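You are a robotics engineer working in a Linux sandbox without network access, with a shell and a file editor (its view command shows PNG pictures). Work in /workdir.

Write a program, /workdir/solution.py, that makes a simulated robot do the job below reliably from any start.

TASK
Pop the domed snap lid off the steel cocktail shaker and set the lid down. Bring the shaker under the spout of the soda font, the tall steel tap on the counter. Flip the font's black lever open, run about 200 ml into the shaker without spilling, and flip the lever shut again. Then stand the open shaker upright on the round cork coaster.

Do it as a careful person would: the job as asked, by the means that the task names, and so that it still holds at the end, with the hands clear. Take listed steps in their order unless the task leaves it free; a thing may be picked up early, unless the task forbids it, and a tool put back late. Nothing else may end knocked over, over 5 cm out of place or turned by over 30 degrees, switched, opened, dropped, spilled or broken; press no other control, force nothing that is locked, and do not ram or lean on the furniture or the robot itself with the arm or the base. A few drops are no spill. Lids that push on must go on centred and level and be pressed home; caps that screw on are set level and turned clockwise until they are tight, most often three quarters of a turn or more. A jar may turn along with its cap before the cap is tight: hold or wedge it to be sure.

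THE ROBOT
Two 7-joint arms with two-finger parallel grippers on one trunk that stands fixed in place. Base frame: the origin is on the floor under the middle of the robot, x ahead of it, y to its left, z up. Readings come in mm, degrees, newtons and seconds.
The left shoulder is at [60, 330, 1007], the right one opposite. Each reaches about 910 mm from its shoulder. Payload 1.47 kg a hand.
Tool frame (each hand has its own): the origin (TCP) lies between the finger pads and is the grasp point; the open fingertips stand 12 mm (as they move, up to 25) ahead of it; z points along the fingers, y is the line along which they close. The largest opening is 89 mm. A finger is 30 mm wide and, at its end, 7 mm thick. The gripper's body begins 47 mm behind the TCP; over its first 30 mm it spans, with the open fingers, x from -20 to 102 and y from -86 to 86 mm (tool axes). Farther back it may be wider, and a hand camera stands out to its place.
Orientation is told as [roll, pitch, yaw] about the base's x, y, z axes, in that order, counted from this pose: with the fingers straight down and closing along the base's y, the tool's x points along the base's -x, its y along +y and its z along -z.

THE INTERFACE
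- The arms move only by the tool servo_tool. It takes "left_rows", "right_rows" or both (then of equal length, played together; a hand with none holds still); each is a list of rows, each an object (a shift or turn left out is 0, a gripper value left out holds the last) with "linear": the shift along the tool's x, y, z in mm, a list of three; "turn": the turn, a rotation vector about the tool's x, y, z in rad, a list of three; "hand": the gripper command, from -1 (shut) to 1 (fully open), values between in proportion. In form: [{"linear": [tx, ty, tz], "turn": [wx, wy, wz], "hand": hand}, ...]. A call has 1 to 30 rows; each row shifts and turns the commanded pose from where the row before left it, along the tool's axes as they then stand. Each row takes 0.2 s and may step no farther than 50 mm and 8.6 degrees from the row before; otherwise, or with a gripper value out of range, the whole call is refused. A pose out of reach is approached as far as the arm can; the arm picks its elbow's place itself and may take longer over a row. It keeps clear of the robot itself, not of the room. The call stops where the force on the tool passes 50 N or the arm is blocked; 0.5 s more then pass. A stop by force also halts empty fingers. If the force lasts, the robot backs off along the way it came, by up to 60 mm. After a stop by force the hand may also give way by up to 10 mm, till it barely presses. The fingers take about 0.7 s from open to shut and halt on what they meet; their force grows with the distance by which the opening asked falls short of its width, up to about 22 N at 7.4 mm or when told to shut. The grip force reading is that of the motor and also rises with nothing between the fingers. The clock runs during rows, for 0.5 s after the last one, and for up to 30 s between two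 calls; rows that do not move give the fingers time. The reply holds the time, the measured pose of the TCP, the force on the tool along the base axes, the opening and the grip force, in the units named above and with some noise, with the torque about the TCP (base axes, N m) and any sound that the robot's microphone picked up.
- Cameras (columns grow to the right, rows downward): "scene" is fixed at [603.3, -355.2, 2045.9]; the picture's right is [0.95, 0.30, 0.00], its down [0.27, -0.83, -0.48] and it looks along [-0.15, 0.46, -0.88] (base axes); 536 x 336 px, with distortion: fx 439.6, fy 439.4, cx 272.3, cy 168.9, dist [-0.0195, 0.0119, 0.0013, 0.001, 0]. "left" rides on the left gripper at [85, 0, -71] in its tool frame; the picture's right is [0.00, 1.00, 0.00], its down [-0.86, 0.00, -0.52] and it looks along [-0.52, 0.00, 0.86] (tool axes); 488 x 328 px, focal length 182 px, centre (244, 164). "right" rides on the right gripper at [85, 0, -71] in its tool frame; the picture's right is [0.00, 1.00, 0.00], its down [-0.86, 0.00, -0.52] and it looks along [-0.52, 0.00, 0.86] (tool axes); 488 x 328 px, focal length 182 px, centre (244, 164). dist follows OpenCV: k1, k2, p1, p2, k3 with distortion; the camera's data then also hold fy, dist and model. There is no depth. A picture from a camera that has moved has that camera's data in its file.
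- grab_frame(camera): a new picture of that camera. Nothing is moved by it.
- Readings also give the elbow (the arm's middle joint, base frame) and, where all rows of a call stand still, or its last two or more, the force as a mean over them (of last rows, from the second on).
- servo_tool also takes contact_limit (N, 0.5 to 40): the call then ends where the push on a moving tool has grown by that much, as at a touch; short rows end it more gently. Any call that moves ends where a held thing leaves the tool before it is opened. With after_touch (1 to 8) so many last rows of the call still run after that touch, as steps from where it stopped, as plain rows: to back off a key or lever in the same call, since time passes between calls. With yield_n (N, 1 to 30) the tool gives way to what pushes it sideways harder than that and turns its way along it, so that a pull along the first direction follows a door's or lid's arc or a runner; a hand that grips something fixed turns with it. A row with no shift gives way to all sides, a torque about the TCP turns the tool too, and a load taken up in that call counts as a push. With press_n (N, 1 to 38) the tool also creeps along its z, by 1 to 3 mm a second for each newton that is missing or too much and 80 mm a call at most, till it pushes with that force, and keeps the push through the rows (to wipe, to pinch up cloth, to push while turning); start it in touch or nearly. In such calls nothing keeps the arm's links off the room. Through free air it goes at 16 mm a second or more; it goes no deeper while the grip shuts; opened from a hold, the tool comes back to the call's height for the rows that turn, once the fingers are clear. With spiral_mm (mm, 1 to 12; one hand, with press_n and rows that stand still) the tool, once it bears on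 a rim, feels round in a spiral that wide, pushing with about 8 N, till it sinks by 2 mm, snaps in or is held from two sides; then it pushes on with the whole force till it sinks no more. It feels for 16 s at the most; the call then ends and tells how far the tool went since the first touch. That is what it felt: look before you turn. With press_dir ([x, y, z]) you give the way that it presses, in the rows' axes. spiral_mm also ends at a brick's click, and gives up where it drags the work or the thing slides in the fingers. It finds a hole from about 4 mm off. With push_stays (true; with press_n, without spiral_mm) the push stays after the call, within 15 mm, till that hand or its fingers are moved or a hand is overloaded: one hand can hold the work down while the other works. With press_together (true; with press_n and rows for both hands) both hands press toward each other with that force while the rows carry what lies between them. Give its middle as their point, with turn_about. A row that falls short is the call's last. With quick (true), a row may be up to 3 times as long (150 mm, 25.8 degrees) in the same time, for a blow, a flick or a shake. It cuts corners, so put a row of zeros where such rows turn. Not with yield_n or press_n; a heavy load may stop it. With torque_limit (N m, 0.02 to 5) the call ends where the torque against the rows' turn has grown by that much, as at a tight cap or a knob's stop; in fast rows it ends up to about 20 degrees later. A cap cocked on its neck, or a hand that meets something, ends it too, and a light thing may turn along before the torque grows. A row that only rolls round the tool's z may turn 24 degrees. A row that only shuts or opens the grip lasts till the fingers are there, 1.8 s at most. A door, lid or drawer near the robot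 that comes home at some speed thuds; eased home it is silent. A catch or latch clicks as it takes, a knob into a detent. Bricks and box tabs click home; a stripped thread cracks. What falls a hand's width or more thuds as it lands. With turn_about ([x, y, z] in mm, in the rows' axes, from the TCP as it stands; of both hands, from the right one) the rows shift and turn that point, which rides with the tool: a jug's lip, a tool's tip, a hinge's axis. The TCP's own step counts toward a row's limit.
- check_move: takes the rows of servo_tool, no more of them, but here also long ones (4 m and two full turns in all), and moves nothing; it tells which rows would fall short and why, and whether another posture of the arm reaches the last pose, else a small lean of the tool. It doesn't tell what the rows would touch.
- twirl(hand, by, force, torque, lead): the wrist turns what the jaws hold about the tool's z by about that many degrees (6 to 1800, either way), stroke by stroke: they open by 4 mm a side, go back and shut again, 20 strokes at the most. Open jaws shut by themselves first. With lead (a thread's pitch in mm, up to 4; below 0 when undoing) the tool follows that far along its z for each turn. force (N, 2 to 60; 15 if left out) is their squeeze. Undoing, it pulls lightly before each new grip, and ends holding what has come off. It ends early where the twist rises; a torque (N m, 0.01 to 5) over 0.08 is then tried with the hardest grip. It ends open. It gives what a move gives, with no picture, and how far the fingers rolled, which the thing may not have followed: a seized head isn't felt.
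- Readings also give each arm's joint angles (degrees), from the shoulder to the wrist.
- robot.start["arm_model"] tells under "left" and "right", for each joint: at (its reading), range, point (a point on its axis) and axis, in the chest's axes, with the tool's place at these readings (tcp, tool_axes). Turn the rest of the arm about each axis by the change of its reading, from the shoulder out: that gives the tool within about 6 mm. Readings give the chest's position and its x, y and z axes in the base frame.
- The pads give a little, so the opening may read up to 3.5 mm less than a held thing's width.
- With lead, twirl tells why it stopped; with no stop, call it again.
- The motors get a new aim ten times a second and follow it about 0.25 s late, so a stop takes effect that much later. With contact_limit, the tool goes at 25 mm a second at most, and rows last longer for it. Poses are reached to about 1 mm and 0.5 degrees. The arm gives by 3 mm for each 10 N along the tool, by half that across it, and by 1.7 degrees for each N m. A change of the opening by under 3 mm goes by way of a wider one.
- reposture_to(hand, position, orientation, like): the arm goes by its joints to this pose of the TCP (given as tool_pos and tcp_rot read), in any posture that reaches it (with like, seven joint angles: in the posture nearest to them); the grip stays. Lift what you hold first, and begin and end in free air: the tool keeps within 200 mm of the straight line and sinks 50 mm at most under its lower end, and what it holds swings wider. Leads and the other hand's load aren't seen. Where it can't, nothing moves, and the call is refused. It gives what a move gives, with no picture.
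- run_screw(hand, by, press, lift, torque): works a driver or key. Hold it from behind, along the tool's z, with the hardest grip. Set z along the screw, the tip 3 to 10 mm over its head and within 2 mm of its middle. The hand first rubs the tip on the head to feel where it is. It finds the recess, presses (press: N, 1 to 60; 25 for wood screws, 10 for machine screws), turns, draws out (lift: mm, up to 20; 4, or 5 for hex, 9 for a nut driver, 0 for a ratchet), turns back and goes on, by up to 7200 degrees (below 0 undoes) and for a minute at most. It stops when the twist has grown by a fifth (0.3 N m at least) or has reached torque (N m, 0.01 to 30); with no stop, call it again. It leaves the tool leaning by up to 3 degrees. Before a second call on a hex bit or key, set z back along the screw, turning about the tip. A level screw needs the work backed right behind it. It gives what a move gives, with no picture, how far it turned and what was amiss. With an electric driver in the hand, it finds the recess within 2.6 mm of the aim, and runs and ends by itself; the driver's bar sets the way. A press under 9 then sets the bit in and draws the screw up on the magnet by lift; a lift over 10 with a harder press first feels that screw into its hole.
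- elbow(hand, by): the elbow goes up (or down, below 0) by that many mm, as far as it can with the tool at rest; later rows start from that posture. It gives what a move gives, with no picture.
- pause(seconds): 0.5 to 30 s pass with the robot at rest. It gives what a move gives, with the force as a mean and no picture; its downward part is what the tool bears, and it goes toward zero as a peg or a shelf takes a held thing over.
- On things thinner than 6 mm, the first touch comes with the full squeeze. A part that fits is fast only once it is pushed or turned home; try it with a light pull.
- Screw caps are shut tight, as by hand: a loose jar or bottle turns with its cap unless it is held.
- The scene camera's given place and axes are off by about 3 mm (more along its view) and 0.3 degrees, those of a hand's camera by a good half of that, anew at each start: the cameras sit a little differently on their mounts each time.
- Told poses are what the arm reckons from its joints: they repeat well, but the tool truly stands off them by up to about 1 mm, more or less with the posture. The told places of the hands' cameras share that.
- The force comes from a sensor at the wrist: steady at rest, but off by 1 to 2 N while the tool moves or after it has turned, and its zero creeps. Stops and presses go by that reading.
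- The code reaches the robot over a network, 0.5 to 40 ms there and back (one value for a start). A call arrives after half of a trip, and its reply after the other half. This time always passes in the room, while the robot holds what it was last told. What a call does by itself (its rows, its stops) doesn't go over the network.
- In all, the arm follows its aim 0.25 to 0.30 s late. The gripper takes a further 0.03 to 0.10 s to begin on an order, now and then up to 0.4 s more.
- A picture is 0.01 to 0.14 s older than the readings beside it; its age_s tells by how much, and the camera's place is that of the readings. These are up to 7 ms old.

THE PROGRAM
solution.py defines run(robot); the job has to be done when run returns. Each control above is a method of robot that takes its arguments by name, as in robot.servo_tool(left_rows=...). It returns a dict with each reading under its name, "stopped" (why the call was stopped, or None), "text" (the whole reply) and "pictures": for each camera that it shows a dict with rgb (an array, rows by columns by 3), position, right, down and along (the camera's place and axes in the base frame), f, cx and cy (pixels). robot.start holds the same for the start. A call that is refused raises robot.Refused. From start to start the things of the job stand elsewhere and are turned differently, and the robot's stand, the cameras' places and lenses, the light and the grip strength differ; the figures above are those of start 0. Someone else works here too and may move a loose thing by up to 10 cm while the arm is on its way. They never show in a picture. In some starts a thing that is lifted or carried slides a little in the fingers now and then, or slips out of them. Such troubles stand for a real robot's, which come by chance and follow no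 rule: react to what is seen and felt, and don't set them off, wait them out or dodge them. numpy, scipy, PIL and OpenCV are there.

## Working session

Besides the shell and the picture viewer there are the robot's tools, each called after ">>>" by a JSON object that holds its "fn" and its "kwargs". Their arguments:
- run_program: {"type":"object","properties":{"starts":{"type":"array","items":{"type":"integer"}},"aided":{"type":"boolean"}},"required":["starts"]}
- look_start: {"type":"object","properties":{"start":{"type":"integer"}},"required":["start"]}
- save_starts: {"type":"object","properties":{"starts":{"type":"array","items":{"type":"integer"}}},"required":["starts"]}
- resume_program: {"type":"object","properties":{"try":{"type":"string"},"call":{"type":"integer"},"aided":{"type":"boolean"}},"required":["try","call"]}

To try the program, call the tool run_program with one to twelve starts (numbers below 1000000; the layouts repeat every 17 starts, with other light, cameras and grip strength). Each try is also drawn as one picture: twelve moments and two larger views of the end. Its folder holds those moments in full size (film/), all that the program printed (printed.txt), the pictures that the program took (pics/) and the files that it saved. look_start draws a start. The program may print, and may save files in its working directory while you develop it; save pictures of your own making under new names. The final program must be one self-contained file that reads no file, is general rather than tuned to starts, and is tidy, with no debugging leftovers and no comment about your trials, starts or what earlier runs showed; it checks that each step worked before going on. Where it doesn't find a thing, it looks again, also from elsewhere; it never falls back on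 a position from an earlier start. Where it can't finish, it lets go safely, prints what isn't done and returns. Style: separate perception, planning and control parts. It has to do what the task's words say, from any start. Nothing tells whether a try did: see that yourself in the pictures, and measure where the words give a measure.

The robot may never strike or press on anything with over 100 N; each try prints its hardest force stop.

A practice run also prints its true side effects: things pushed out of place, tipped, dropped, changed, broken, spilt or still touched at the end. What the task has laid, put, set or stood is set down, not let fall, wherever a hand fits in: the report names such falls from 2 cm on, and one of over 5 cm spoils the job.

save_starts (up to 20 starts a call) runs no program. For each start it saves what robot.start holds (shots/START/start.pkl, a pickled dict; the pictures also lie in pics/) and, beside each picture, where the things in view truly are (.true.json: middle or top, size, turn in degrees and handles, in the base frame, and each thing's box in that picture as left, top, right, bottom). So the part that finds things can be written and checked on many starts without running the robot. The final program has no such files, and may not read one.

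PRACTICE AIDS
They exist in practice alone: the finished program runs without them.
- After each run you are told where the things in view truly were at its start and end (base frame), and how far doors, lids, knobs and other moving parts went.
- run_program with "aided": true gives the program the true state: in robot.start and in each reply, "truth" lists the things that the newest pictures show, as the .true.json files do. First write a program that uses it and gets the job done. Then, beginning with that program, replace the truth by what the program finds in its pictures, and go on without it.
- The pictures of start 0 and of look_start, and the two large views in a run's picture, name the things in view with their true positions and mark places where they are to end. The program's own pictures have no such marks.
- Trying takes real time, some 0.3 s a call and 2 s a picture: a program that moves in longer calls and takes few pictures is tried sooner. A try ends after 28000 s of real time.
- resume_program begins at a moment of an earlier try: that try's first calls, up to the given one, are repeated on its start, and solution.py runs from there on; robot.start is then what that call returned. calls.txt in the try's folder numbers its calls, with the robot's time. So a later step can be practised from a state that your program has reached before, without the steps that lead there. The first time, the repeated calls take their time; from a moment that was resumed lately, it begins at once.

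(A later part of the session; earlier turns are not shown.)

```bash
cd /workdir; cat src/p0* src/p1* src/p2* src/p3*
```

```text
"""Open a cocktail shaker, fill it at the soda font and stand it on the coaster.

One hand (the holder) grips the shaker from the side and keeps it; the other (the helper)
pops the lid, works the lever and serves as a movable camera.

The file has four parts: geometry, perception, planning and control. Lengths are in mm,
angles in degrees unless a name says otherwise, forces in newtons, times in seconds.
"""
import copy
import itertools
import warnings
from collections import namedtuple

import cv2
import numpy as np
from scipy import ndimage
from scipy.spatial.transform import Rotation


class Trouble(Exception):
    """A step could not be done, even after trying again."""


# ======================================================================================
# Geometry
# ======================================================================================

X, Y, Z = np.eye(3)
FINGERS_DOWN = np.diag([-1.0, 1.0, -1.0])


def norm(vector):
    return float(np.linalg.norm(vector))


def unit(vectors):
    vectors = np.asarray(vectors, float)
    return vectors / np.maximum(np.linalg.norm(vectors, axis=-1, keepdims=True), 1e-9)


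def level(vector):
    """The horizontal part of a vector."""
    return np.array([vector[0], vector[1], 0.0])


def heading(yaw):
    return np.stack([np.cos(np.radians(yaw)), np.sin(np.radians(yaw)), 0.0 * yaw], -1)


def bearing(vector):
    return float(np.degrees(np.arctan2(vector[1], vector[0])))


def angle_between(a, b):
    return float(np.degrees(np.arccos(np.clip(unit(a) @ unit(b), -1, 1))))


def distance_to_line(points, start, end):
    """Horizontal distances of points from the stretch between `start` and `end`."""
    offset, along = (points - start)[..., :2], (end - start)[..., :2]
    share = np.clip((offset * along).sum(-1) / np.maximum((along * along).sum(-1), 1e-6), 0, 1)
    return np.linalg.norm(offset - share[..., None] * along, axis=-1)


def box(xs, ys, zs):
    """All points with these coordinates."""
    return np.array(list(itertools.product(xs, ys, zs)), float)


def rotation(turn):
    """The matrix of a rotation vector that is given in degrees."""
    return Rotation.from_rotvec(np.radians(turn)).as_matrix()


def pointing(yaw, pitch):
    """Tool axes: fingers along `yaw` and `pitch` below level, closing level, camera on top."""
    z = heading(yaw) * np.cos(np.radians(pitch)) - Z * np.sin(np.radians(pitch))
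    y = heading(yaw - 90)
    return np.column_stack([np.cross(y, z), y, z])


class Pose:
    """A position `p` and axes `R` (its columns)."""

    def __init__(self, p, R=None):
        self.p = np.array(p, float)
        self.R = np.eye(3) if R is None else np.array(R, float)

    @classmethod
    def from_reading(cls, position, rpy):
        return cls(position, Rotation.from_euler("xyz", rpy, degrees=True).as_matrix() @ FINGERS_DOWN)

    def rpy(self):
        with warnings.catch_warnings():
            warnings.simplefilter("ignore")
            return Rotation.from_matrix(self.R @ FINGERS_DOWN.T).as_euler("xyz", degrees=True)

    @property
    def z(self):
        return self.R[:, 2]

    def __matmul__(self, other):
        return Pose(self.apply(other.p), self.R @ other.R)

    def inverse(self):
        return Pose(-self.p @ self.R, self.R.T)

    def apply(self, points):
        return np.asarray(points, float) @ self.R.T + self.p

    def shifted(self, shift):
        return Pose(self.p + shift, self.R)

    def backed(self, distance):
        return self.shifted(-distance * self.z)

    def turned(self, turn, about=None):
        """Turned by a rotation vector (base axes) about a point, by default its own origin."""
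        about = self.p if about is None else about
        matrix = rotation(turn)
        return Pose(about + matrix @ (self.p - about), matrix @ self.R)

    def turn_to(self, other):
        return np.degrees(Rotation.from_matrix(other.R @ self.R.T).as_rotvec())

    def steps_to(self, other, length, angle):
        """Evenly spaced poses up to `other`, no farther apart than `length` and `angle`."""
        shift, turn = other.p - self.p, self.turn_to(other)
        count = max(1, int(np.ceil(max(norm(shift) / length, norm(turn) / angle))))
        return [self.turned(turn * i / count).shifted(shift * i / count) for i in range(1, count + 1)]


# ======================================================================================
# Perception: pictures, and shapes matched to their edges
# ======================================================================================

CAMERA_ERROR = 3.0
HAND_ROOM = 150.0  # nothing is searched for this near to a camera: the hand is there


class View:
    """One picture with its camera, its edge directions and the parts that the robot hides."""

    def __init__(self, picture, covers=()):
        self.rgb = np.asarray(picture["rgb"], np.float32)[..., :3]
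        self.eye = np.array(picture["position"], float)
        self.axes = np.array([picture[key] for key in ("right", "down", "along")], float)
        self.focal = np.array([picture["f"], picture.get("fy", picture["f"])], float)
        self.centre = np.array([picture["cx"], picture["cy"]], float) - 0.5
        self.lens = picture.get("dist")
        self.clear = self._clear_of(covers)
        self._edges = {0: self._edge_directions()}
        self.tint = self._tint()

    def project(self, points):
        """Pixels of points in the base frame; those beside or behind the camera get -1000."""
        local = (np.asarray(points, float) - self.eye) @ self.axes.T
        depth = np.maximum(local[..., 2], 1e-3)
        x, y = local[..., 0] / depth, local[..., 1] / depth
        r2 = x * x + y * y
        if self.lens is not None:
            k1, k2, p1, p2, k3 = self.lens
            gain = 1 + r2 * (k1 + r2 * (k2 + r2 * k3))
            x, y = (x * gain + 2 * p1 * x * y + p2 * (r2 + 2 * x * x),
                    y * gain + 2 * p2 * x * y + p1 * (r2 + 2 * y * y))
        pixels = np.stack([x, y], -1) * self.focal + self.centre
        return np.where(r2[..., None] < 30, pixels, -1000).astype(np.float32)

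    def behind(self, covers):
        """The same view, with what the convex point sets in `covers` hide left out."""
        view = copy.copy(self)
        view.clear = self.clear * self._clear_of(covers)
        view._edges = {0: self._edges[0] * view.clear[..., None]}
        return view

    def pixels_per_mm(self, point):
        return self.focal[0] / max(norm(point - self.eye), 30)

    @staticmethod
    def sample(image, pixels):
        """Values of an image at a two-dimensional array of pixels; zero outside of it."""
        return cv2.remap(image, pixels, None, cv2.INTER_LINEAR, borderMode=cv2.BORDER_CONSTANT)

    def edges(self, blur=0.0):
        """Edge directions as double-angle vectors, of length up to 1 on an edge's crest."""
        key = int(round(2 * min(blur, 8)))
        if key not in self._edges:
            sigma = key / 2
            self._edges[key] = cv2.GaussianBlur(self._edges[0], (0, 0), sigma) * np.hypot(1, sigma)
        return self._edges[key]

    def _edge_directions(self):
        smooth = cv2.GaussianBlur(np.sqrt(self.rgb + 8), (0, 0), 0.7)
        gx, gy = cv2.Scharr(smooth, -1, 1, 0), cv2.Scharr(smooth, -1, 0, 1)
        xx, yy, xy = (gx * gx).sum(-1), (gy * gy).sum(-1), (gx * gy).sum(-1)
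        energy = xx + yy
        floor = 8 * np.percentile(energy, 35) + 8
        scale = self.clear / (cv2.dilate(energy, np.ones((3, 3))) + floor)
        return np.dstack([(yy - xx) * scale, -2 * xy * scale]).astype(np.float32)

    def _tint(self):
        """Log red/green, green/blue and brightness, relative to the bright part of the picture."""
        red, green, blue = np.moveaxis(np.log(cv2.GaussianBlur(self.rgb, (0, 0), 1) + 6), -1, 0)
        tint = np.dstack([red - green, green - blue, green])
        open_part = tint[self.clear > 0] if self.clear.any() else tint[0]
        return tint - np.median(open_part[open_part[:, 2] >= np.percentile(open_part[:, 2], 80)], 0)

    def _clear_of(self, covers):
        """1 where none of the convex point sets in `covers` hides the scene."""
        clear = np.ones(self.rgb.shape[:2], np.float32)
        for points in covers:
            pixels = self.project(points)
            pixels = pixels[pixels[:, 0] != -1000]
            if len(pixels) > 2:
                cv2.fillConvexPoly(clear, cv2.convexHull(np.round(pixels).astype(np.int32)), 0)
        return clear


class Lathe:
    """A solid of revolution: (height, radius) pairs along the z of `place`.

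    `creases` are the indices of those pairs whose circle shows as a line on the surface.
    """

    def __init__(self, profile, creases=(), place=Pose([0, 0, 0])):
        self.heights, self.radii = np.array(list(profile), float).T
        self.creases = set(creases)
        self.place = place

    def radius(self, height):
        return np.interp(height, self.heights, self.radii, left=0, right=0)

    def contains(self, points):
        local = self.place.inverse().apply(points)
        inside = (local[..., 2] > self.heights[0] + 0.5) & (local[..., 2] < self.heights[-1] - 0.5)
        return inside & (np.hypot(local[..., 0], local[..., 1]) < self.radius(local[..., 2]) - 0.7)

    def lines(self, eye, spacing):
        """Points on the outline and the creases as seen from `eye`, and their tangents."""
        eye = self.place.inverse().apply(eye)
        reach, azimuth = max(np.hypot(*eye[:2]), 1e-6), np.arctan2(eye[1], eye[0])
        rise, growth = np.diff(self.heights), np.diff(self.radii)
        points, tangents = [], []

        def outward(angles):
            return np.column_stack([np.cos(angles), np.sin(angles), np.zeros(len(angles))])

        for height, radius, dh, dr in zip(self.heights, self.radii, rise, growth):
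            cosine = (radius + dr / max(dh, 1e-6) * (eye[2] - height)) / reach
            count = int(round(np.hypot(dh, dr) / spacing))
            if abs(cosine) < 1 and count:
                share = ((np.arange(count) + 0.5) / count)[:, None]
                for out in outward(azimuth + np.array([-1, 1]) * np.arccos(cosine)):
                    along = dr * out + dh * Z
                    points.append(radius * out + height * Z + share * along)
                    tangents.append(np.tile(along, (count, 1)))

        faces = [(0, -1), *zip(rise, -growth), (0, 1)]
        for i, (height, radius) in enumerate(zip(self.heights, self.radii)):
            out = outward(np.linspace(0, 2 * np.pi, max(6, int(2 * np.pi * radius / spacing)), endpoint=False))
            circle = radius * out + height * Z
            below, above = [((eye - circle) * (a * out + b * Z)).sum(1) > 0 for a, b in faces[i:i + 2]]
            shown = below | above if i in self.creases else below != above
            points.append(circle[shown])
            tangents.append(np.cross(Z, out[shown]))
        return self.place.apply(np.vstack(points)), unit(np.vstack(tangents)) @ self.place.R.T


class Shape:
    """A rigid thing made of lathes.

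    Parts in `screens` hide lines but are not matched. `shown` is the least share of it that should be in sight.
    """

    def __init__(self, parts, screens=(), spacing=5.0, shown=0.45):
        self.parts, self.screens, self.spacing, self.shown = list(parts), list(screens), spacing, shown

    def pooled(self, per_view):
        """One score from those of several views; what is hardly in sight counts as hardly fitting."""
        fit, seen = np.sum(per_view, 0)
        return fit / np.maximum(seen, self.shown * min(2.7, len(per_view)))

    def template(self, pose, view):
        """The visible line points at `pose`, their double-angle directions in `view`, and their weights."""
        eye = pose.inverse().apply(view.eye)
        points, tangents = map(np.vstack, zip(*[part.lines(eye, self.spacing) for part in self.parts]))
        sight = points[:, None] + unit(eye - points)[:, None] * np.geomspace(3, 220, 36)[:, None]
        hidden = np.any([part.contains(sight).any(1) for part in self.parts + self.screens], 0)
        points, tangents = pose.apply(points[~hidden]), tangents[~hidden] @ pose.R.T
        along = view.project(points + tangents) - view.project(points)
        angle = 2 * np.arctan2(along[:, 1], along[:, 0])
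        weights = np.minimum(np.linalg.norm(along, axis=1) * np.linalg.norm(points - view.eye, axis=1), view.focal[0])
        return points, np.column_stack([np.cos(angle), np.sin(angle)]), weights / max(weights.sum(), 1e-6)


Match = namedtuple("Match", "pose score")


def best_of(matches):
    return max(matches, key=lambda match: match.score)


def view_scores(shape, pose, view, moves, spread):
    """For each move (shift and turn) of `pose`: the fit to the view's edges, and the share in sight."""
    points, directions, weights = shape.template(pose, view)
    if not len(points):
        return np.zeros((2, len(moves)))
    moved = (points - pose.p) @ rotation(moves[:, 3:]).transpose(0, 2, 1) + (pose.p + moves[:, :3])[:, None]
    pixels = view.project(moved)
    edges = view.edges(spread * view.pixels_per_mm(points.mean(0)))
    return np.array([(view.sample(edges, pixels) * directions).sum(2), view.sample(view.clear, pixels)]) @ weights


def scores(shape, pose, views, moves, step):
    spread = np.hypot(0.45 * step, CAMERA_ERROR / 2 if len(views) > 1 else 0)
    return shape.pooled([view_scores(shape, pose, view, moves, spread) for view in views])


def score(shape, pose, views):
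    """How well a shape fits at `pose` (0 to 1), allowing for each camera's mounting error."""
    best = []
    for view in views:
        reach = CAMERA_ERROR + 0.003 * norm(pose.p - view.eye)
        nudges = np.array(list(itertools.product(np.linspace(-reach, reach, 7), repeat=2))) @ view.axes[:2]
        result = view_scores(shape, pose, view, np.hstack([nudges, 0 * nudges]), 0.6)
        best.append(result[:, np.argmax(result[0])])
    return float(shape.pooled(best))


def refine(shape, pose, views, shifts=(X, Y), turns=(), steps=(3, 1.5, 0.6), pivot=0 * Z):
    """Improve a pose from coarse to fine by the given shifts, and turns about the shape's `pivot`."""
    arm = pose.R @ pivot
    freedoms = np.array([[*shift, 0, 0, 0] for shift in shifts]
                        + [[*np.cross(arm, np.radians(turn)), *turn] for turn in turns])
    trials = np.array(list(itertools.product(range(-2, 3), repeat=len(freedoms))), float)
    trials = trials[np.argsort(np.abs(trials).sum(1))]
    for step in steps:
        moves = step * trials @ freedoms
        for _ in range(3):
            best = np.argmax(scores(shape, pose, views, moves, step))
            pose = pose.turned(moves[best, 3:]).shifted(moves[best, :3])
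            if np.abs(trials[best]).max() < 2:
                break
    return Match(pose, score(shape, pose, views))


class Grid:
    """Square cells on a level plane, around `middle`."""

    def __init__(self, middle, half_size, step):
        self.step = step
        self.half = np.ceil(np.broadcast_to(half_size, 2) / step).astype(int)
        self.middle = np.array(middle, float)
        i, j = np.mgrid[-self.half[0]:self.half[0] + 1, -self.half[1]:self.half[1] + 1]
        self.points = self.middle + step * np.dstack([i, j, 0 * i])
        self.shape = i.shape

    def cell(self, points):
        index = np.round((np.asarray(points)[..., :2] - self.middle[:2]) / self.step).astype(int) + self.half
        return tuple(np.moveaxis(np.clip(index, 0, 2 * self.half), -1, 0))

    def disc(self, radius):
        """A round mask of cells."""
        reach = np.arange(-int(radius / self.step), int(radius / self.step) + 1) * self.step
        return (np.hypot(*np.meshgrid(reach, reach)) <= radius).astype(np.uint8)

    def peaks(self, values, count, apart=30):
        crest = values == ndimage.maximum_filter(values, int(2 * apart / self.step) + 1)
        order = np.argsort(-values[crest])[:count]
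        return [tuple(index) for index in np.argwhere(crest)[order]]


def score_map(shape, grid, views, patch=72):
    """The score of `shape` standing on each cell of a grid."""
    values = np.zeros(grid.shape)
    size = int(patch / grid.step)
    for i, j in itertools.product(range(0, grid.shape[0], size), range(0, grid.shape[1], size)):
        cells = grid.points[i:i + size, j:j + size]
        middle = cells.mean((0, 1))
        shifts = (cells - middle).reshape(-1, 3)
        fit = scores(shape, Pose(middle), views, np.hstack([shifts, 0 * shifts]), grid.step)
        values[i:i + size, j:j + size] = fit.reshape(cells.shape[:2])
    for view in views:
        values[np.linalg.norm(grid.points + 100 * Z - view.eye, axis=2) < HAND_ROOM] = 0
    return values


def search(shape, grid, views, patch=72):
    """The best upright match of a shape anywhere on a grid."""
    starts = grid.peaks(score_map(shape, grid, views, patch), 4)
    return best_of(refine(shape, Pose(grid.points[cell]), views) for cell in starts)


# ======================================================================================
# Perception: the things of the job
# ======================================================================================


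def pipe(start, end, radius):
    """A straight tube between two points of the x-z plane."""
    start, end = np.array([start[0], 0.0, start[1]]), np.array([end[0], 0.0, end[1]])
    z = unit(end - start)
    return Lathe([(0, radius), (norm(end - start), radius)], place=Pose(start, np.column_stack([np.cross(Y, z), Y, z])))


# The shaker, its lid and the coaster have their origins in the middle of their undersides.
TIN_HEIGHT, TIN_RADIUS = 150.0, 44.0
GRIP_HEIGHT, GRIP_WIDTH, TAPER = 75.0, 77.5, 0.157  # where it is held, its width there, and per mm higher
LID_SEAT, LID_RADIUS, LID_HEIGHT, LID_MIDDLE = 141.0, 48.0, 59.0, 25 * Z
LID_LYING = 125.0  # the lid's tilt when it rests on its dome and its knob
COASTER_RADIUS, COASTER_THICKNESS = 50.0, 6.0
LID_PROFILE = [(0, LID_RADIUS), (14.5, 47.5), (26.5, 41), (32.5, 30), (40, 16), (LID_HEIGHT, 16)]
TIN = Lathe([(0, 32), (109.5, 41.3), (TIN_HEIGHT, TIN_RADIUS)], creases=(0, 1, 2))
OPEN_SHAKER = Shape([TIN])
SHAKER_MOUTH = Shape([Lathe(zip(TIN.heights[1:], TIN.radii[1:]), creases=(1,))], spacing=3, shown=0.85)
SHUT_SHAKER = Shape([TIN, Lathe(LID_PROFILE, (0, 4, 5), Pose(LID_SEAT * Z))])
LID = Shape([Lathe(LID_PROFILE, (0, 4, 5))])
COASTER = Shape([Lathe([(0, COASTER_RADIUS), (COASTER_THICKNESS, COASTER_RADIUS)])])

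# The font has its origin on the counter under the spout, and its x towards the column.
SPOUT_HEIGHT, TRAY_HEIGHT, TRAY_RADIUS = 204.0, 18.0, 106.0
LEVER_PIVOT = np.array([55.0, 0.0, 268.0])
COLUMN_PROFILE = [(0, 45), (6, 45), (6.1, 26), (297, 26)]
COLUMN = Lathe(COLUMN_PROFILE, (1, 3), Pose(130 * X))
VALVE = Lathe([(243, 13), (276, 13)], (1,), Pose(level(LEVER_PIVOT)))
HANDLE = Lathe([(8, 4.5), (33, 4.5), (39, 7), (117, 11), (124, 5)], (), Pose(LEVER_PIVOT))
SPOUT = [pipe(a, b, 7) for a, b in itertools.pairwise([(0, SPOUT_HEIGHT), (0, 232), (6, 247), (21, 255), (105, 255)])]
FONT = Shape([COLUMN, VALVE, HANDLE, *SPOUT], spacing=4)
```

```bash
cd /workdir; cat src/p4*
```

```text
CORK_TINT = np.array([0.22, 0.35])
WORK_MIDDLE, WORK_HALF_SIZE = np.array([590.0, 0.0, 0.0]), (450, 660)
COUNTER_HEIGHTS = np.arange(700, 1101, 16)
STRAY = 140.0  # how far from its last place a loose thing is looked for
SURE = 0.25  # the least score of a match that is believed


def work_grid(height, step):
    return Grid(WORK_MIDDLE + height * Z, WORK_HALF_SIZE, step)


def cork_discs(grid, views):
    """For each cell, how much it looks like the middle of a cork disc with no cork round it."""
    cork, seen = np.zeros((2, *grid.shape), np.float32)
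    for view in views:
        pixels = view.project(grid.points + COASTER_THICKNESS * Z)
        clear = view.sample(view.clear, pixels)
        off = (view.sample(view.tint, pixels)[..., :2] - CORK_TINT) / (0.09, 0.14)
        cork += clear * np.exp(-(off ** 2).sum(-1))
        seen += clear
    outer, hole = grid.disc(COASTER_RADIUS + 25), grid.disc(COASTER_RADIUS + 7)
    ring = outer - np.pad(hole, (len(outer) - len(hole)) // 2)

    def share(mask):
        kernel = mask / mask.sum()
        return cv2.filter2D(cork, -1, kernel) / np.maximum(cv2.filter2D(seen, -1, kernel), 0.2 * len(views))

    return share(grid.disc(COASTER_RADIUS - 3)) - share(ring)


def find_coaster(views, grids):
    """The coaster on one of the level grids; given several, its height is found as well."""
    found = []
    for grid in grids:
        likeness = cork_discs(grid, views)
        cell = grid.peaks(likeness, 1)[0]
        found.append((float(likeness[cell]), grid.points[cell]))
    likeness, place = max(found, key=lambda item: item[0])
    match = refine(COASTER, Pose(place), views, (X, Y, Z) if len(grids) > 1 else (X, Y), steps=(4, 2, 1, 0.5))
    return Match(match.pose, min(match.score, likeness))


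def find_shut_shaker(views, grid):
    """The shaker with its lid on. The two nearest cameras tell how high it stands."""
    pose = search(SHUT_SHAKER, grid, views).pose
    near = sorted(views, key=lambda view: norm(view.eye - pose.p))[:2]
    return best_of(refine(SHUT_SHAKER, pose.shifted(rise * Z), near, (X, Y, Z), steps=(6, 3, 1.5))
                   for rise in range(-40, 41, 20))


def find_near(shape, place, views, reach=STRAY):
    """An upright shape at or round the place where it last stood."""
    return best_of([search(shape, Grid(place, reach, 4), views, patch=40), refine(shape, Pose(place), views)])


def refine_lid(pose, views):
    return refine(LID, pose, views, turns=[2 * Z] if abs(pose.z[2]) < 0.9 else [], pivot=LID_MIDDLE)


def find_lid_on(shaker, views):
    """The lid's pose if it is on the shaker that stands at `shaker`, seated or askew; None if the mouth is open."""
    seat = Pose(shaker + LID_SEAT * Z)
    askew = [seat.shifted(6 * Z).turned(12 * heading(yaw)) for yaw in range(0, 360, 60)]
    lid = best_of(refine(LID, pose, views, (X, Y, Z), steps=(6, 3, 1.5)) for pose in [seat, *askew])
    return lid.pose if lid.score > refine(SHAKER_MOUTH, Pose(shaker), views).score else None


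def find_fallen_lid(views, grid, vacant):
    """The lid on the `vacant` cells of a grid, however it has come to rest: upright, on its knob or on its side."""
    vacant = vacant & (cork_discs(grid, views) < SURE)
    found = []
    for tilt, yaw in [(0, 0), (180, 180), *itertools.product([LID_LYING], range(0, 360, 30))]:
        rest = Pose(0 * Z).turned(tilt * Y).turned(yaw * Z)
        lowest = min(height * rest.z[2] - radius * norm(level(rest.z)) for height, radius in LID_PROFILE)
        rest = rest.shifted(-level(rest.apply(LID_MIDDLE)) - lowest * Z)
        shape = Shape([Lathe(LID_PROFILE, LID.parts[0].creases, rest)])
        for cell in grid.peaks(vacant * score_map(shape, grid, views, patch=50), 2):
            found.append(refine_lid(rest.shifted(grid.points[cell]), views))
    return best_of(found)


def find_font(views, grid):
    """The font: first its column anywhere on the grid, then the way its spout points."""
    column = Shape([Lathe(COLUMN_PROFILE, COLUMN.creases)], spacing=8)
    found = []
    for cell in grid.peaks(score_map(column, grid, views), 4):
        foot = refine(column, Pose(grid.points[cell]), views, steps=(3, 1.5)).pose.p
        poses = [Pose(foot - COLUMN.place.p).turned(yaw * Z, foot) for yaw in range(-90, 91, 6)]
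        pose = max(poses, key=lambda pose: scores(FONT, pose, views, np.zeros((1, 6)), 7)[0])
        found.append(refine(FONT, pose, views, (X, Y), (0.6 * Z,), steps=(2, 1, 0.5)))
    return best_of(found)


def lever_shape(angle):
    """The lever's handle alone, opened by `angle`, in the font's frame."""
    handle = Lathe(zip(HANDLE.heights, HANDLE.radii), place=HANDLE.place.turned(-angle * Y))
    return Shape([handle], screens=[VALVE], spacing=3)


def lever_angle(font, views):
    """How far the lever stands open."""
    angles = np.arange(-3.0, 44.0)
    return float(angles[np.argmax([scores(lever_shape(a), font, views, np.zeros((1, 6)), 1)[0] for a in angles])])


def shaker_hull(pose):
    """A convex point set that covers the open shaker."""
    ring = heading(np.arange(0.0, 360, 30))
    return pose.apply(np.vstack([(TIN.radii[i] + 6) * ring + TIN.heights[i] * Z for i in (0, -1)]))


def grip_height(width):
    """Roughly how far above the shaker's base the pads are, told by its taper."""
    return GRIP_HEIGHT + (width - GRIP_WIDTH) / TAPER


def find_in_hand(view, tool, width):
    """The open shaker between the fingers, where it may have slid and swung."""
    across, ahead = tool.R[:, 1], tool.z
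    up = np.cross(across, ahead)
    between_pads = grip_height(width) * Z
    hanging = Pose(tool.p, np.column_stack([across, ahead, up])) @ Pose(-between_pads)
    shifts = box((-2, 0, 2), range(-15, 16, 3), range(-9, 10, 3)) @ hanging.R.T
    starts = []
    for lean in range(-27, 46, 3):
        pose = hanging.turned(-lean * across, tool.p)
        fit = scores(SHAKER_MOUTH, pose, [view], np.hstack([shifts, 0 * shifts]), 3)
        starts.append(Match(pose.shifted(shifts[fit.argmax()]), fit.max()))
    starts.sort(key=lambda match: -match.score)
    found = [refine(SHAKER_MOUTH, start.pose, [view], hanging.R.T, (across,), (1, 0.5, 0.25), TIN_HEIGHT * Z)
             for start in starts[:6]]
    return max(found, key=lambda match: match.score - 0.01 * norm(match.pose.apply(between_pads) - tool.p))


class CounterMap:
    """Where the counter is, where it is bare, and where something tall stands on it."""

    SLICE = 75.0

    def __init__(self, views, landmark):
        self.grid = grid = work_grid(landmark[2], 5)
        plain = [self._plain(view) for view in views]
        regions = ndimage.label(np.any([ndimage.binary_erosion(mask, iterations=2) for mask in plain], 0))[0]
        beside = regions[self.within(landmark, 3 * COASTER_RADIUS) & (regions > 0)]
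        core = regions == np.bincount(beside, minlength=2)[1:].argmax() + 1
        self.bare = ndimage.binary_dilation(core, iterations=4, mask=np.any(plain, 0))
        outline = np.zeros(grid.shape, np.uint8)
        if self.bare.any():
            cv2.fillConvexPoly(outline, cv2.convexHull(np.argwhere(self.bare.T).astype(np.int32)), 1)
        self.top = outline > 0
        tall = self.top.copy()
        for view, mask in zip(views, plain):
            drop = view.eye[2] - landmark[2]
            if drop > 2 * self.SLICE:
                beyond = view.eye + (grid.points - view.eye) * drop / (drop - self.SLICE)
                tall &= ~(mask & self.bare)[grid.cell(beyond)]
        self.tall = self._blobs(ndimage.binary_fill_holes(tall), 27)

    def _blobs(self, mask, radius):
        return cv2.morphologyEx(mask.astype(np.uint8), cv2.MORPH_OPEN, self.grid.disc(radius)) > 0

    def _plain(self, view):
        """The cells that look like smooth, grey, light counter in this view."""
        edges = cv2.dilate(np.linalg.norm(view.edges(), axis=2), np.ones((2, 2)))
        tint = view.tint
        plain = (edges < 0.3) & (np.abs(tint[..., :2]).max(2) < 0.07) & (tint[..., 2] > -0.7) & (view.clear > 0)
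        return self._blobs(view.sample(plain.astype(np.float32), view.project(self.grid.points)) > 0.9, 12)

    def clear(self, discs):
        """Take known things, given as (place, radius), off the map of tall things."""
        self.tall = self._blobs(self.tall & ~np.any([self.within(*disc) for disc in discs], 0), 22)

    def within(self, place, radius):
        return np.linalg.norm(self.grid.points[..., :2] - place[:2], axis=2) <= radius

    def distance_to(self, mask):
        return ndimage.distance_transform_edt(~mask) * self.grid.step if mask.any() else np.full(mask.shape, 999.0)

    def search_grid(self, step):
        """A grid over the counter's top."""
        points = self.grid.points[self.top] if self.top.any() else self.grid.points.reshape(-1, 3)
        return Grid((points.min(0) + points.max(0)) / 2, np.ptp(points, axis=0)[:2] / 2, step)


class Scene:
    """Where the things of the job stand: the places of their undersides, and the poses of the font and the loose lid."""

    def __init__(self, views, newest):
        coaster = find_coaster(views, [work_grid(height, 8) for height in COUNTER_HEIGHTS])
        grid = CounterMap(views, coaster.pose.p).search_grid(6)
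        shaker = find_shut_shaker(newest, grid)
        self.height = shaker.pose.p[2]
        self.map = CounterMap(views, self.on_counter(coaster.pose.p))
        font = find_font(newest, self.map.search_grid(6))
        found = {"coaster": coaster, "shaker": shaker, "font": font}
        self.missing = [name for name, match in found.items() if match.score < SURE]
        self.coaster, self.shaker, self.font, self.lid = self.on_counter(coaster.pose.p), shaker.pose.p, font.pose, None
        self.shaker_shape = SHUT_SHAKER
        self.map.clear([(self.shaker, 90), (self.coaster, 70), (self.font.p, TRAY_RADIUS + 10)])
        self.map.tall |= self.map.within(self.font.apply(COLUMN.place.p), COLUMN.radii.max())

    def on_counter(self, place):
        return level(place) + self.height * Z

    def correct_height(self, height):
        self.height = height
        self.coaster, self.font = self.on_counter(self.coaster), Pose(self.on_counter(self.font.p), self.font.R)

    def obstacles(self):
        if self.lid is None:
            return self.map.tall
        bulk = LID_RADIUS / 2 if self.lid.z[2] > 0.9 else LID_RADIUS  # upright, only its knob and dome are in the way
        return self.map.tall | self.map.within(self.lid.apply(LID_MIDDLE), bulk)

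    def footing(self, place):
        """The nearest spot where the shaker can stand flat: on the tray, the coaster or the counter."""
        for middle, top, inner, outer in ((self.font.p, TRAY_HEIGHT, 40, TRAY_RADIUS + 35),
                                          (self.coaster, COASTER_THICKNESS, 15, COASTER_RADIUS + 35)):
            offset = level(place - middle)
            if norm(offset) < (inner + outer) / 2:
                return middle + unit(offset) * min(norm(offset), inner) + top * Z
            if norm(offset) < outer:
                return middle + unit(offset) * outer
        return self.on_counter(place)

    def sight_shaker(self, views, reach=STRAY):
        match = find_near(self.shaker_shape, self.shaker, views, reach)
        if match.score >= SURE:
            self.shaker = match.pose.p
        return match.score >= SURE

    def sight_coaster(self, views):
        match = find_coaster(views, [Grid(self.coaster, STRAY + 2 * COASTER_RADIUS, 4)])
        if match.score >= SURE:
            self.coaster = match.pose.p
        return match.score >= SURE

    def sight_font(self, views):
        match = refine(FONT, self.font, views, (X, Y), (0.4 * Z,), steps=(2, 1, 0.5))
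        if match.score >= SURE:
            self.font = match.pose
        return match.score >= SURE

    def sight_lid(self, views, expected):
        match = refine_lid(expected, views)
        self.lid = match.pose if match.score >= SURE else None
        return self.lid is not None

    def search_lid(self, views, place, reach, shaker):
        """Find the fallen lid within `reach` of `place`; the open shaker has the pose `shaker`."""
        grid = Grid(self.on_counter(place), reach, 5)
        vacant = np.linalg.norm((grid.points - shaker.p)[..., :2], axis=2) > TIN_RADIUS + 20
        match = find_fallen_lid([view.behind([shaker_hull(shaker)]) for view in views], grid, vacant)
        self.lid = match.pose if match.score >= SURE else None
        return self.lid is not None
```

```bash
cd /workdir; cat src/p5* src/p6* src/p7*
```

```text
# ======================================================================================
# Planning: arm postures
# ======================================================================================


class Kinematics:
    """One arm's joint model. Joint angles are in degrees."""

    WEIGHTS = np.array([0.5, 1, 0.5, 1, 1, 1, 0.3])

    def __init__(self, model, chest):
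        self.rest = np.array(model["at"], float)
        self.lowest, self.highest = np.array(model["range"], float).T
        self.axes = unit(model["axis"]) @ chest.R.T
        self.pivots = chest.apply(model["point"])
        self.tool = chest @ Pose(model["tcp"], Rotation.from_matrix(np.transpose(model["tool_axes"])).as_matrix())
        self.shoulder = self.pivots[0]

    def forward(self, joints):
        """The tool's pose, and each joint's axis and a point on it."""
        carried, axes, pivots = Pose([0, 0, 0]), [], []
        for axis, pivot, turn in zip(self.axes, self.pivots, rotation(self.axes * (joints - self.rest)[:, None])):
            axes.append(carried.R @ axis)
            pivots.append(carried.apply(pivot))
            carried = carried @ Pose(pivot - turn @ pivot, turn)
        return carried @ self.tool, np.array(axes), np.array(pivots)

    def solve(self, goal, joints, liked=None, rounds=30):
        """Joints that reach `goal` from `joints` by the least motion, and the miss in mm."""
        joints = np.array(joints, float)
        give = np.ones(7) if liked is None else self.WEIGHTS ** -2
        for left in range(rounds, 0, -1):
            tool, axes, pivots = self.forward(joints)
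            error = np.r_[goal.p - tool.p, 200 * np.radians(tool.turn_to(goal))]
            drawn = liked is not None and left > rounds / 4
            if norm(error) < 0.5 and not drawn:
                break
            jacobian = np.vstack([np.cross(axes, tool.p - pivots).T, 200 * axes.T])
            pull = 0.3 * np.radians(liked - joints) if drawn else np.zeros(7)
            damped = (jacobian * give) @ jacobian.T + 80 * np.eye(6)
            change = np.degrees(pull + give * (jacobian.T @ np.linalg.solve(damped, error - jacobian @ pull)))
            joints = np.clip(joints + change * min(1, 20 / np.abs(change).max()), self.lowest, self.highest)
        return joints, norm(error)

    def posture(self, goal, liked):
        """Joints that reach `goal` and stay near the `liked` ones, and the miss in mm."""
        return self.solve(goal, liked, np.array(liked, float), rounds=60)

    def follow(self, joints, goals):
        """The joints after straight moves through `goals`, and the worst strain on the way."""
        worst = 0.0
        for goal in goals:
            for step in self.forward(joints)[0].steps_to(goal, 60, 15):
                joints, miss = self.solve(step, joints, rounds=10)
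                worst = max(worst, self.strain(joints, miss))
        return joints, worst

    def strain(self, joints, miss=0.0):
        """Near 0 for an easy posture, 1 or more close to a joint's stop or beyond reach."""
        room = np.minimum(joints - self.lowest, self.highest - joints).min()
        return max(0.0, (30 - room) / 20) ** 2 + max(0.0, miss - 1)


# ======================================================================================
# Planning: where to look, grip, carry and put down
# ======================================================================================

HOLDER_POSTURE = np.array([75, 28, -90, 145, 95, 110, -145.0])  # suits a level hand
HELPER_POSTURE = np.array([45, 5, -10, 95, 0, 45, 10.0])  # suits a hand that points forward and down
LOOKOUTS = [  # poses of the holder and the helper from which the whole workspace is in view
    (Pose((440, 330, 1270), pointing(-68, 15)), Pose((440, -320, 1320), pointing(60, 27))),
    (Pose((420, 260, 1380), pointing(-40, 35)), Pose((420, -150, 1400), pointing(25, 40))),
    (Pose((400, 430, 1330), pointing(-25, 20)), Pose((400, -400, 1330), pointing(20, 20))),
]
STANDOFF, HOVER = 110.0, 170.0  # how far behind a grip, and how far above that, a hand waits
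ENTRY = 150.0  # the straight way in under the spout
CARRY_HEIGHT = TRAY_HEIGHT + 13.0
STRIDE = 25.0  # the grip is checked each time the shaker has gone this far
GRIP_SLANT, FONT_SLANT = 55.0, 20.0  # liked angles between the holder's fingers and the line from its shoulder
HAND_DISCS = np.array([(0, 45), (70, 60), (130, 45), (195, 45), (260, 45)])  # distance behind the shaker, radius
HAND_BALLS = np.array([(0, 0, -5, 30), (0, -35, -60, 40), (0, 35, -60, 40), (70, 0, -85, 40), (0, 0, -135, 55),
                       (0, 0, -210, 65)])  # middles in the tool frame, and radii
HOLDER_TOP = 185.0  # how high the shaker and the hand that holds it reach
KNOB_GRIP = 65.0  # height of the grasp above the lid's underside, with the fingertips on the dome
KNOB_OPENING, RIM_OPENING = 60.0, 30.0
RIM_PINCHES = [Pose((4.5, side * (LID_RADIUS - 1.5), -1), rotation(35 * Y) @ rotation(roll * Z)).backed(24)
               for side in (-1, 1) for roll in (0, 180)]  # grips on the lid's skirt, in the lid's frame
LID_LIFT = 36.0
LEVER_GRIP = 92.0  # height of the grasp above the lever's pivot
LEVER_OPEN = 39.0

LidMove = namedtuple("LidMove", "grip end opening rest")  # the tool's two poses, its opening, the lid's last pose


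def side_grip(place, yaw):
    """The holder's pose for gripping a shaker that stands at `place`."""
    return Pose(place + GRIP_HEIGHT * Z, pointing(yaw, 5)).backed(2)


def shortfall(room, wanted, scale):
    return (np.maximum(wanted - room, 0) / scale) ** 2


class Planner:
    def __init__(self, scene, holder, helper):
        self.scene, self.holder, self.helper = scene, holder, helper

    def _crowding(self):
        """A function that rates shaker places and hand yaws by how near they come to obstacles and edges."""
        counter = self.scene.map
        room, inland = counter.distance_to(self.scene.obstacles()), counter.distance_to(~counter.top)

        def crowding(places, yaws):
            discs = places[:, None] - HAND_DISCS[:, :1] * heading(yaws)[:, None]
            near = shortfall(room[counter.grid.cell(discs)], HAND_DISCS[:, 1] + 20, 15).sum(1)
            return float((near + shortfall(inland[counter.grid.cell(places)], 60, 20)).mean())

        return crowding

    def liked_yaw(self, place, slant):
        return bearing(place - self.holder.shoulder) - slant

    def holding_yaw(self, place, slant, joints=None):
        """From which side the holder holds the shaker at `place`; with `joints`, it comes from those."""
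        crowding, liked = self._crowding(), self.liked_yaw(place, slant)

        def cost(yaw):
            grip = side_grip(place, yaw)
            start = self.holder.posture(grip, HOLDER_POSTURE)[0] if joints is None else joints
            strain = self.holder.follow(start, [grip, grip.backed(STANDOFF)])[1]
            places = np.array([place, place - STANDOFF * heading(yaw)])
            return strain + crowding(places, np.full(2, yaw)) + abs(yaw - liked) / 100

        return min(liked + np.arange(-30, 41, 10), key=cost)

    def hover(self, yaw):
        """Where the holder waits above its way to the shaker, and a posture that leads on from there."""
        grip = side_grip(self.scene.shaker, yaw)
        way_back = [grip.backed(STANDOFF), grip.backed(STANDOFF).shifted(HOVER * Z)]
        return way_back[-1], self.holder.follow(self.holder.posture(grip, HOLDER_POSTURE)[0], way_back)[0]

    def route(self, start, start_yaw, goal, goal_yaw):
        """Stations (place, yaw) for carrying the shaker, bowed round what stands in the way."""
        crowding, aside = self._crowding(), np.cross(Z, unit(level(goal - start)))

        def stations(bow, wave):
            share = np.linspace(0, 1, 101)
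            offset = bow * np.sin(np.pi * share) + wave * np.sin(2 * np.pi * share)
            places = start + share[:, None] * (goal - start) + offset[:, None] * aside
            run = np.r_[0, np.cumsum(np.linalg.norm(np.diff(places, axis=0), axis=1))]
            count = int(max(run[-1] / STRIDE, abs(goal_yaw - start_yaw) / 8)) + 1
            picked = np.searchsorted(run + share, (run[-1] + 1) * np.linspace(0, 1, count + 1)[1:] - 1e-6)
            places, yaws = places[picked], start_yaw + share[picked] * (goal_yaw - start_yaw)
            return crowding(places, yaws) + run[-1] / 400, list(zip(places, yaws))

        options = [stations(bow, wave) for bow in range(-160, 161, 20) for wave in range(-80, 81, 20)]
        return min(options, key=lambda option: option[0])[1]

    def lid_place(self, lid, shaker, yaw):
        """A bare spot near `lid`, out of the later way of the shaker, which is now held at `shaker` and `yaw`."""
        scene, counter = self.scene, self.scene.map
        cells = counter.grid.points
        entry = scene.font.p - ENTRY * heading(self.liked_yaw(scene.font.p, FONT_SLANT))
        hand_at_coaster = scene.coaster - 300 * heading(self.liked_yaw(scene.coaster, GRIP_SLANT))
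        lanes = itertools.pairwise([shaker, entry, scene.font.p, entry, scene.coaster, hand_at_coaster])
        aside = np.min([distance_to_line(cells, *lane) for lane in lanes], 0)
        free = counter.bare | counter.within(shaker, 2 * TIN_RADIUS)  # the shaker's shadow is no obstacle
        room = counter.distance_to(~free | counter.within(scene.coaster, COASTER_RADIUS))
        reach = np.linalg.norm((cells - self.helper.shoulder)[..., :2], axis=2)
        wrists = cells + 150 * (self.helper.shoulder - cells) / reach[..., None].clip(1)
        apart = np.min([distance_to_line(shaker - back * heading(yaw), cells, wrists) for back in HAND_DISCS[:, 0]], 0)
        cost = (np.linalg.norm((cells - lid)[..., :2], axis=2) / 150
                + shortfall(room, LID_RADIUS + 10, 6) + shortfall(aside, 105, 25)
                + shortfall(counter.distance_to(~counter.top), 120, 50))
        cost[(apart < 125) | (reach < 320) | (reach > 780) | (room < 25)] = np.inf
        if np.isinf(cost.min()):
            raise Trouble("there is no room for the lid")
        return scene.on_counter(cells[np.unravel_index(cost.argmin(), cost.shape)])

    def knob_move(self, lid, place, turn=0.0):
        """Taking a lid that stands about upright at the pose `lid` by its knob, to `place`."""
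        def grip(pose):
            yaw = bearing(pose.p - self.helper.shoulder) + turn
            return Pose(pose.p + KNOB_GRIP * pose.z - 5 * heading(yaw), pointing(yaw, 55))

        return LidMove(grip(lid), grip(Pose(place)), KNOB_OPENING, Pose(place))

    def lid_rescue(self, shaker, yaw):
        """How the fallen lid is picked up and set down: upright, or else on its knob. None if no way is free."""
        lid, counter = self.scene.lid, self.scene.map
        place = self.lid_place(lid.p, shaker, yaw)
        if lid.z[2] > 0.9:
            moves = [self.knob_move(lid, place, turn) for turn in (0, 30, -30, 60, -60)]
        else:
            rests = [Pose(place + LID_HEIGHT * Z).turned(180 * Y).turned(turn * Z) for turn in range(0, 360, 45)]
            moves = [LidMove(lid @ pinch, rest @ pinch, RIM_OPENING, rest) for pinch in RIM_PINCHES for rest in rests]
        holder = [counter.within(shaker - back * heading(yaw), radius + 10) for back, radius in HAND_DISCS]
        room = counter.distance_to(np.any([counter.tall, *holder], 0))

        def cost(move):
            carried = move.grip.shifted(LID_LIFT * Z).steps_to(move.end.shifted(LID_LIFT * Z), 40, 30)
            way = [move.grip.shifted(HOVER * Z), move.grip, *carried, move.end]
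            balls = np.vstack([HAND_BALLS, [*move.end.inverse().apply(move.rest.apply(LID_MIDDLE)), 20]])
            middles = np.array([pose.apply(balls[:, :3]) for pose in way])
            low = middles[..., 2] - balls[:, 3] < self.scene.height + HOLDER_TOP
            if (low & (room[counter.grid.cell(middles)] < balls[:, 3])).any():
                return np.inf
            strain = self.helper.follow(self.helper.posture(way[0], HELPER_POSTURE)[0], way)[1]
            return strain + norm(move.grip.turn_to(move.end)) / 400

        costs = [cost(move) for move in moves]
        return moves[np.argmin(costs)] if min(costs) < 1.3 else None

    def overhead(self, place):
        """The helper's pose for looking down on `place`."""
        yaw = bearing(place - self.helper.shoulder)
        poses = [Pose(place + 325 * Z - back * heading(yaw), pointing(yaw, 55)) for back in (15, 80, 150, 220)]
        return self._easiest([[pose] for pose in poses])[0]

    def _easiest(self, ways):
        """Of several lists of poses, given in the order of liking, the one that suits the helper best."""
        def cost(numbered):
            rank, way = numbered
            return self.helper.follow(self.helper.posture(way[0], HELPER_POSTURE)[0], way)[1] + 0.05 * rank

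        return min(enumerate(ways), key=cost)[1]

    def aslant(self, place):
        """The helper's pose for looking at `place` from the side, under a shaker that is held over it."""
        yaws = bearing(place - self.helper.shoulder) + np.array([60, 80, 40, 20])
        return self._easiest([[Pose(place + 290 * Z - 130 * heading(yaw), pointing(yaw, 45))] for yaw in yaws])[0]

    def lever_turned(self, pose, by):
        """A pose that has gone along with the lever as it opened `by` degrees."""
        font = self.scene.font
        return pose.turned(-by * font.R[:, 1], font.apply(LEVER_PIVOT))

    def lever_grip(self):
        """The helper's pose for gripping the shut lever."""
        handle = self.scene.font.apply(LEVER_PIVOT + LEVER_GRIP * Z)
        facing = bearing(self.scene.font.R[:, 0])
        yaw = facing + np.clip(0.8 * (bearing(handle - self.helper.shoulder) - facing), -35, 35)
        grips = [Pose(handle, pointing(yaw, pitch)).backed(5) for pitch in (20, 15, 10, 5)]
        return self._easiest([[grip.backed(STANDOFF), grip, self.lever_turned(grip, LEVER_OPEN)] for grip in grips])[1]


# ======================================================================================
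# Control: arms and cameras
# ======================================================================================

CAMERAS = ("left", "right", "scene")
ROW_TIME, MOST_ROWS, FULL_OPENING = 0.2, 30, 89.0
SIDE_GIVE = 0.15  # mm that the arm gives sideways for each newton
TOUCH = 3.0  # the push at which a careful move stops


class Arm:
    """One arm: its readings, and moves to poses in the base frame."""

    def __init__(self, body, side):
        start = body.robot.start
        self.body, self.side = body, side
        self.model = Kinematics(start["arm_model"][side], Pose(start["chest position"], np.transpose(start["chest axes"])))
        self.aim = self.pose

    def reading(self, name):
        return self.body.readings[f"{self.side}_{name}"]

    @property
    def pose(self):
        return Pose.from_reading(self.reading("tool_pos"), self.reading("tcp_rot"))

    @property
    def joints(self):
        return np.array(self.reading("joint angles"), float)

    @property
    def width(self):
        return self.reading("width")

    @property
    def force(self):
        return np.array(self.reading("contact_force"), float)

    def play(self, poses, opening=None, **options):
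        """Pass through `poses`, one to a row. Returns why the arm stopped short, or None."""
        rows = []
        for before, pose in itertools.pairwise([self.aim, *poses]):
            rows.append({"linear": ((pose.p - before.p) @ before.R).tolist(),
                         "turn": (np.radians(before.turn_to(pose)) @ before.R).tolist()})
        if opening is not None:
            rows[0]["hand"] = float(np.clip(2 * opening / FULL_OPENING - 1, -1, 1))
        for first in range(0, len(rows), MOST_ROWS):
            reply = self.body.call("servo_tool", **{f"{self.side}_rows": rows[first:first + MOST_ROWS]}, **options)
            stop = reply["stopped"] or ("out of reach" if "out of reach" in reply["text"] else None)
            if stop:
                self.aim = self.pose
                return stop
        self.aim = poses[-1]
        return None

    def move(self, goal, speed=150.0, opening=None, touch=None):
        """Go straight to `goal`; with `touch`, stop where a push of that many newtons is felt."""
        if norm(self.aim.p - self.pose.p) > 2.5 or norm(self.aim.turn_to(self.pose)) > 1.5:
            self.aim = self.pose
        poses = self.aim.steps_to(goal, speed * ROW_TIME, min(8.0, 1 + speed / 20))
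        return self.play([*poses, goal], opening, **({"contact_limit": touch} if touch else {}))

    def grip(self, opening):
        self.play([self.aim], opening)
        return self.width

    def clasp(self):
        """Shut the fingers, and give way sideways till both press alike."""
        across = self.aim.R[:, 1]
        unloaded = self.force
        self.grip(0)
        for _ in range(3):
            push = (self.force - unloaded) @ across
            if abs(push) < TOUCH:
                break
            self.play([self.aim.shifted(SIDE_GIVE * push * across)] * 2)
        return self.width

    def travel(self, goal, liked):
        """Go through free air to `goal`: straight if that is easy, else by the joints. False if it can't."""
        return (self.model.follow(self.joints, [goal])[1] < 1 and not self.move(goal)) or self.swing(goal, liked)

    def swing(self, goal, liked):
        """Go through free air to `goal`, ending in a posture like the `liked` one."""
        joints, miss = self.model.posture(goal, liked)
        if miss > 3:
            return False
        try:
            self.body.call("reposture_to", hand=self.side, position=goal.p.tolist(),
                           orientation=goal.rpy().tolist(), like=joints.tolist())
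            self.aim = goal
            self.play([goal])
        except self.body.robot.Refused:
            if self.model.follow(self.joints, [goal])[1] < 1:
                self.move(goal)
        if norm(self.pose.p - goal.p) > 8:
            self.aim = self.pose
            return False
        return True

    def outline(self, own_camera):
        """Convex point sets that cover the arm, as far as a camera can see it."""
        pad, tip = self.width / 2, 14 + 12 * np.sqrt(max(0.0, 1 - self.width / FULL_OPENING))
        parts = [box((-25, 34), (-50, 50), (-130, -47))]
        for sign in (-1, 1):
            knuckle = box((-17, 17), (sign * pad, sign * (pad + 24)), (tip - 48,))
            parts.append(np.vstack([knuckle, box((-16, 16), (sign * pad, sign * (pad + 9)), (tip,))]))
            parts.append(np.vstack([knuckle, box((-20, 20), (sign * 20, sign * (pad + 44)), (-52,))]))
        if own_camera:
            return [self.pose.apply(part) for part in parts]
        parts.append(box((0, 105), (-25, 25), (-120, -55)))
        pivots = self.model.forward(self.joints)[2]
        chain = [self.model.shoulder - 270 * Z, *pivots[[0, 2, 3, 4, 6]], self.pose.backed(110).p]
        ball = 70 * unit([corner for corner in box(*[(-1, 0, 1)] * 3) if corner.any()])
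        return [self.pose.apply(part) for part in parts] + [np.vstack([a + ball, b + ball]) for a, b in itertools.pairwise(chain)]


class Body:
    """The robot with its newest readings."""

    def __init__(self, robot):
        self.robot = robot
        self.readings = dict(robot.start)
        self.left, self.right = Arm(self, "left"), Arm(self, "right")

    @property
    def time(self):
        return self.readings["time"]

    def call(self, control, **arguments):
        reply = getattr(self.robot, control)(**arguments)
        self.readings.update(reply)
        return reply

    def view(self, camera, picture):
        return View(picture, [part for arm in (self.left, self.right) for part in arm.outline(arm.side == camera)])

    def start_views(self):
        return {camera: self.view(camera, picture) for camera, picture in self.robot.start["pictures"].items()}

    def look(self, *cameras):
        return [self.view(camera, self.call("grab_frame", camera=camera)["pictures"][camera]) for camera in cameras]

    def sight(self, finder, *cameras):
        """Whether `finder` succeeds with new pictures of these cameras or, failing that, of all."""
        return finder(self.look(*cameras)) or finder(self.look(*CAMERAS))
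```

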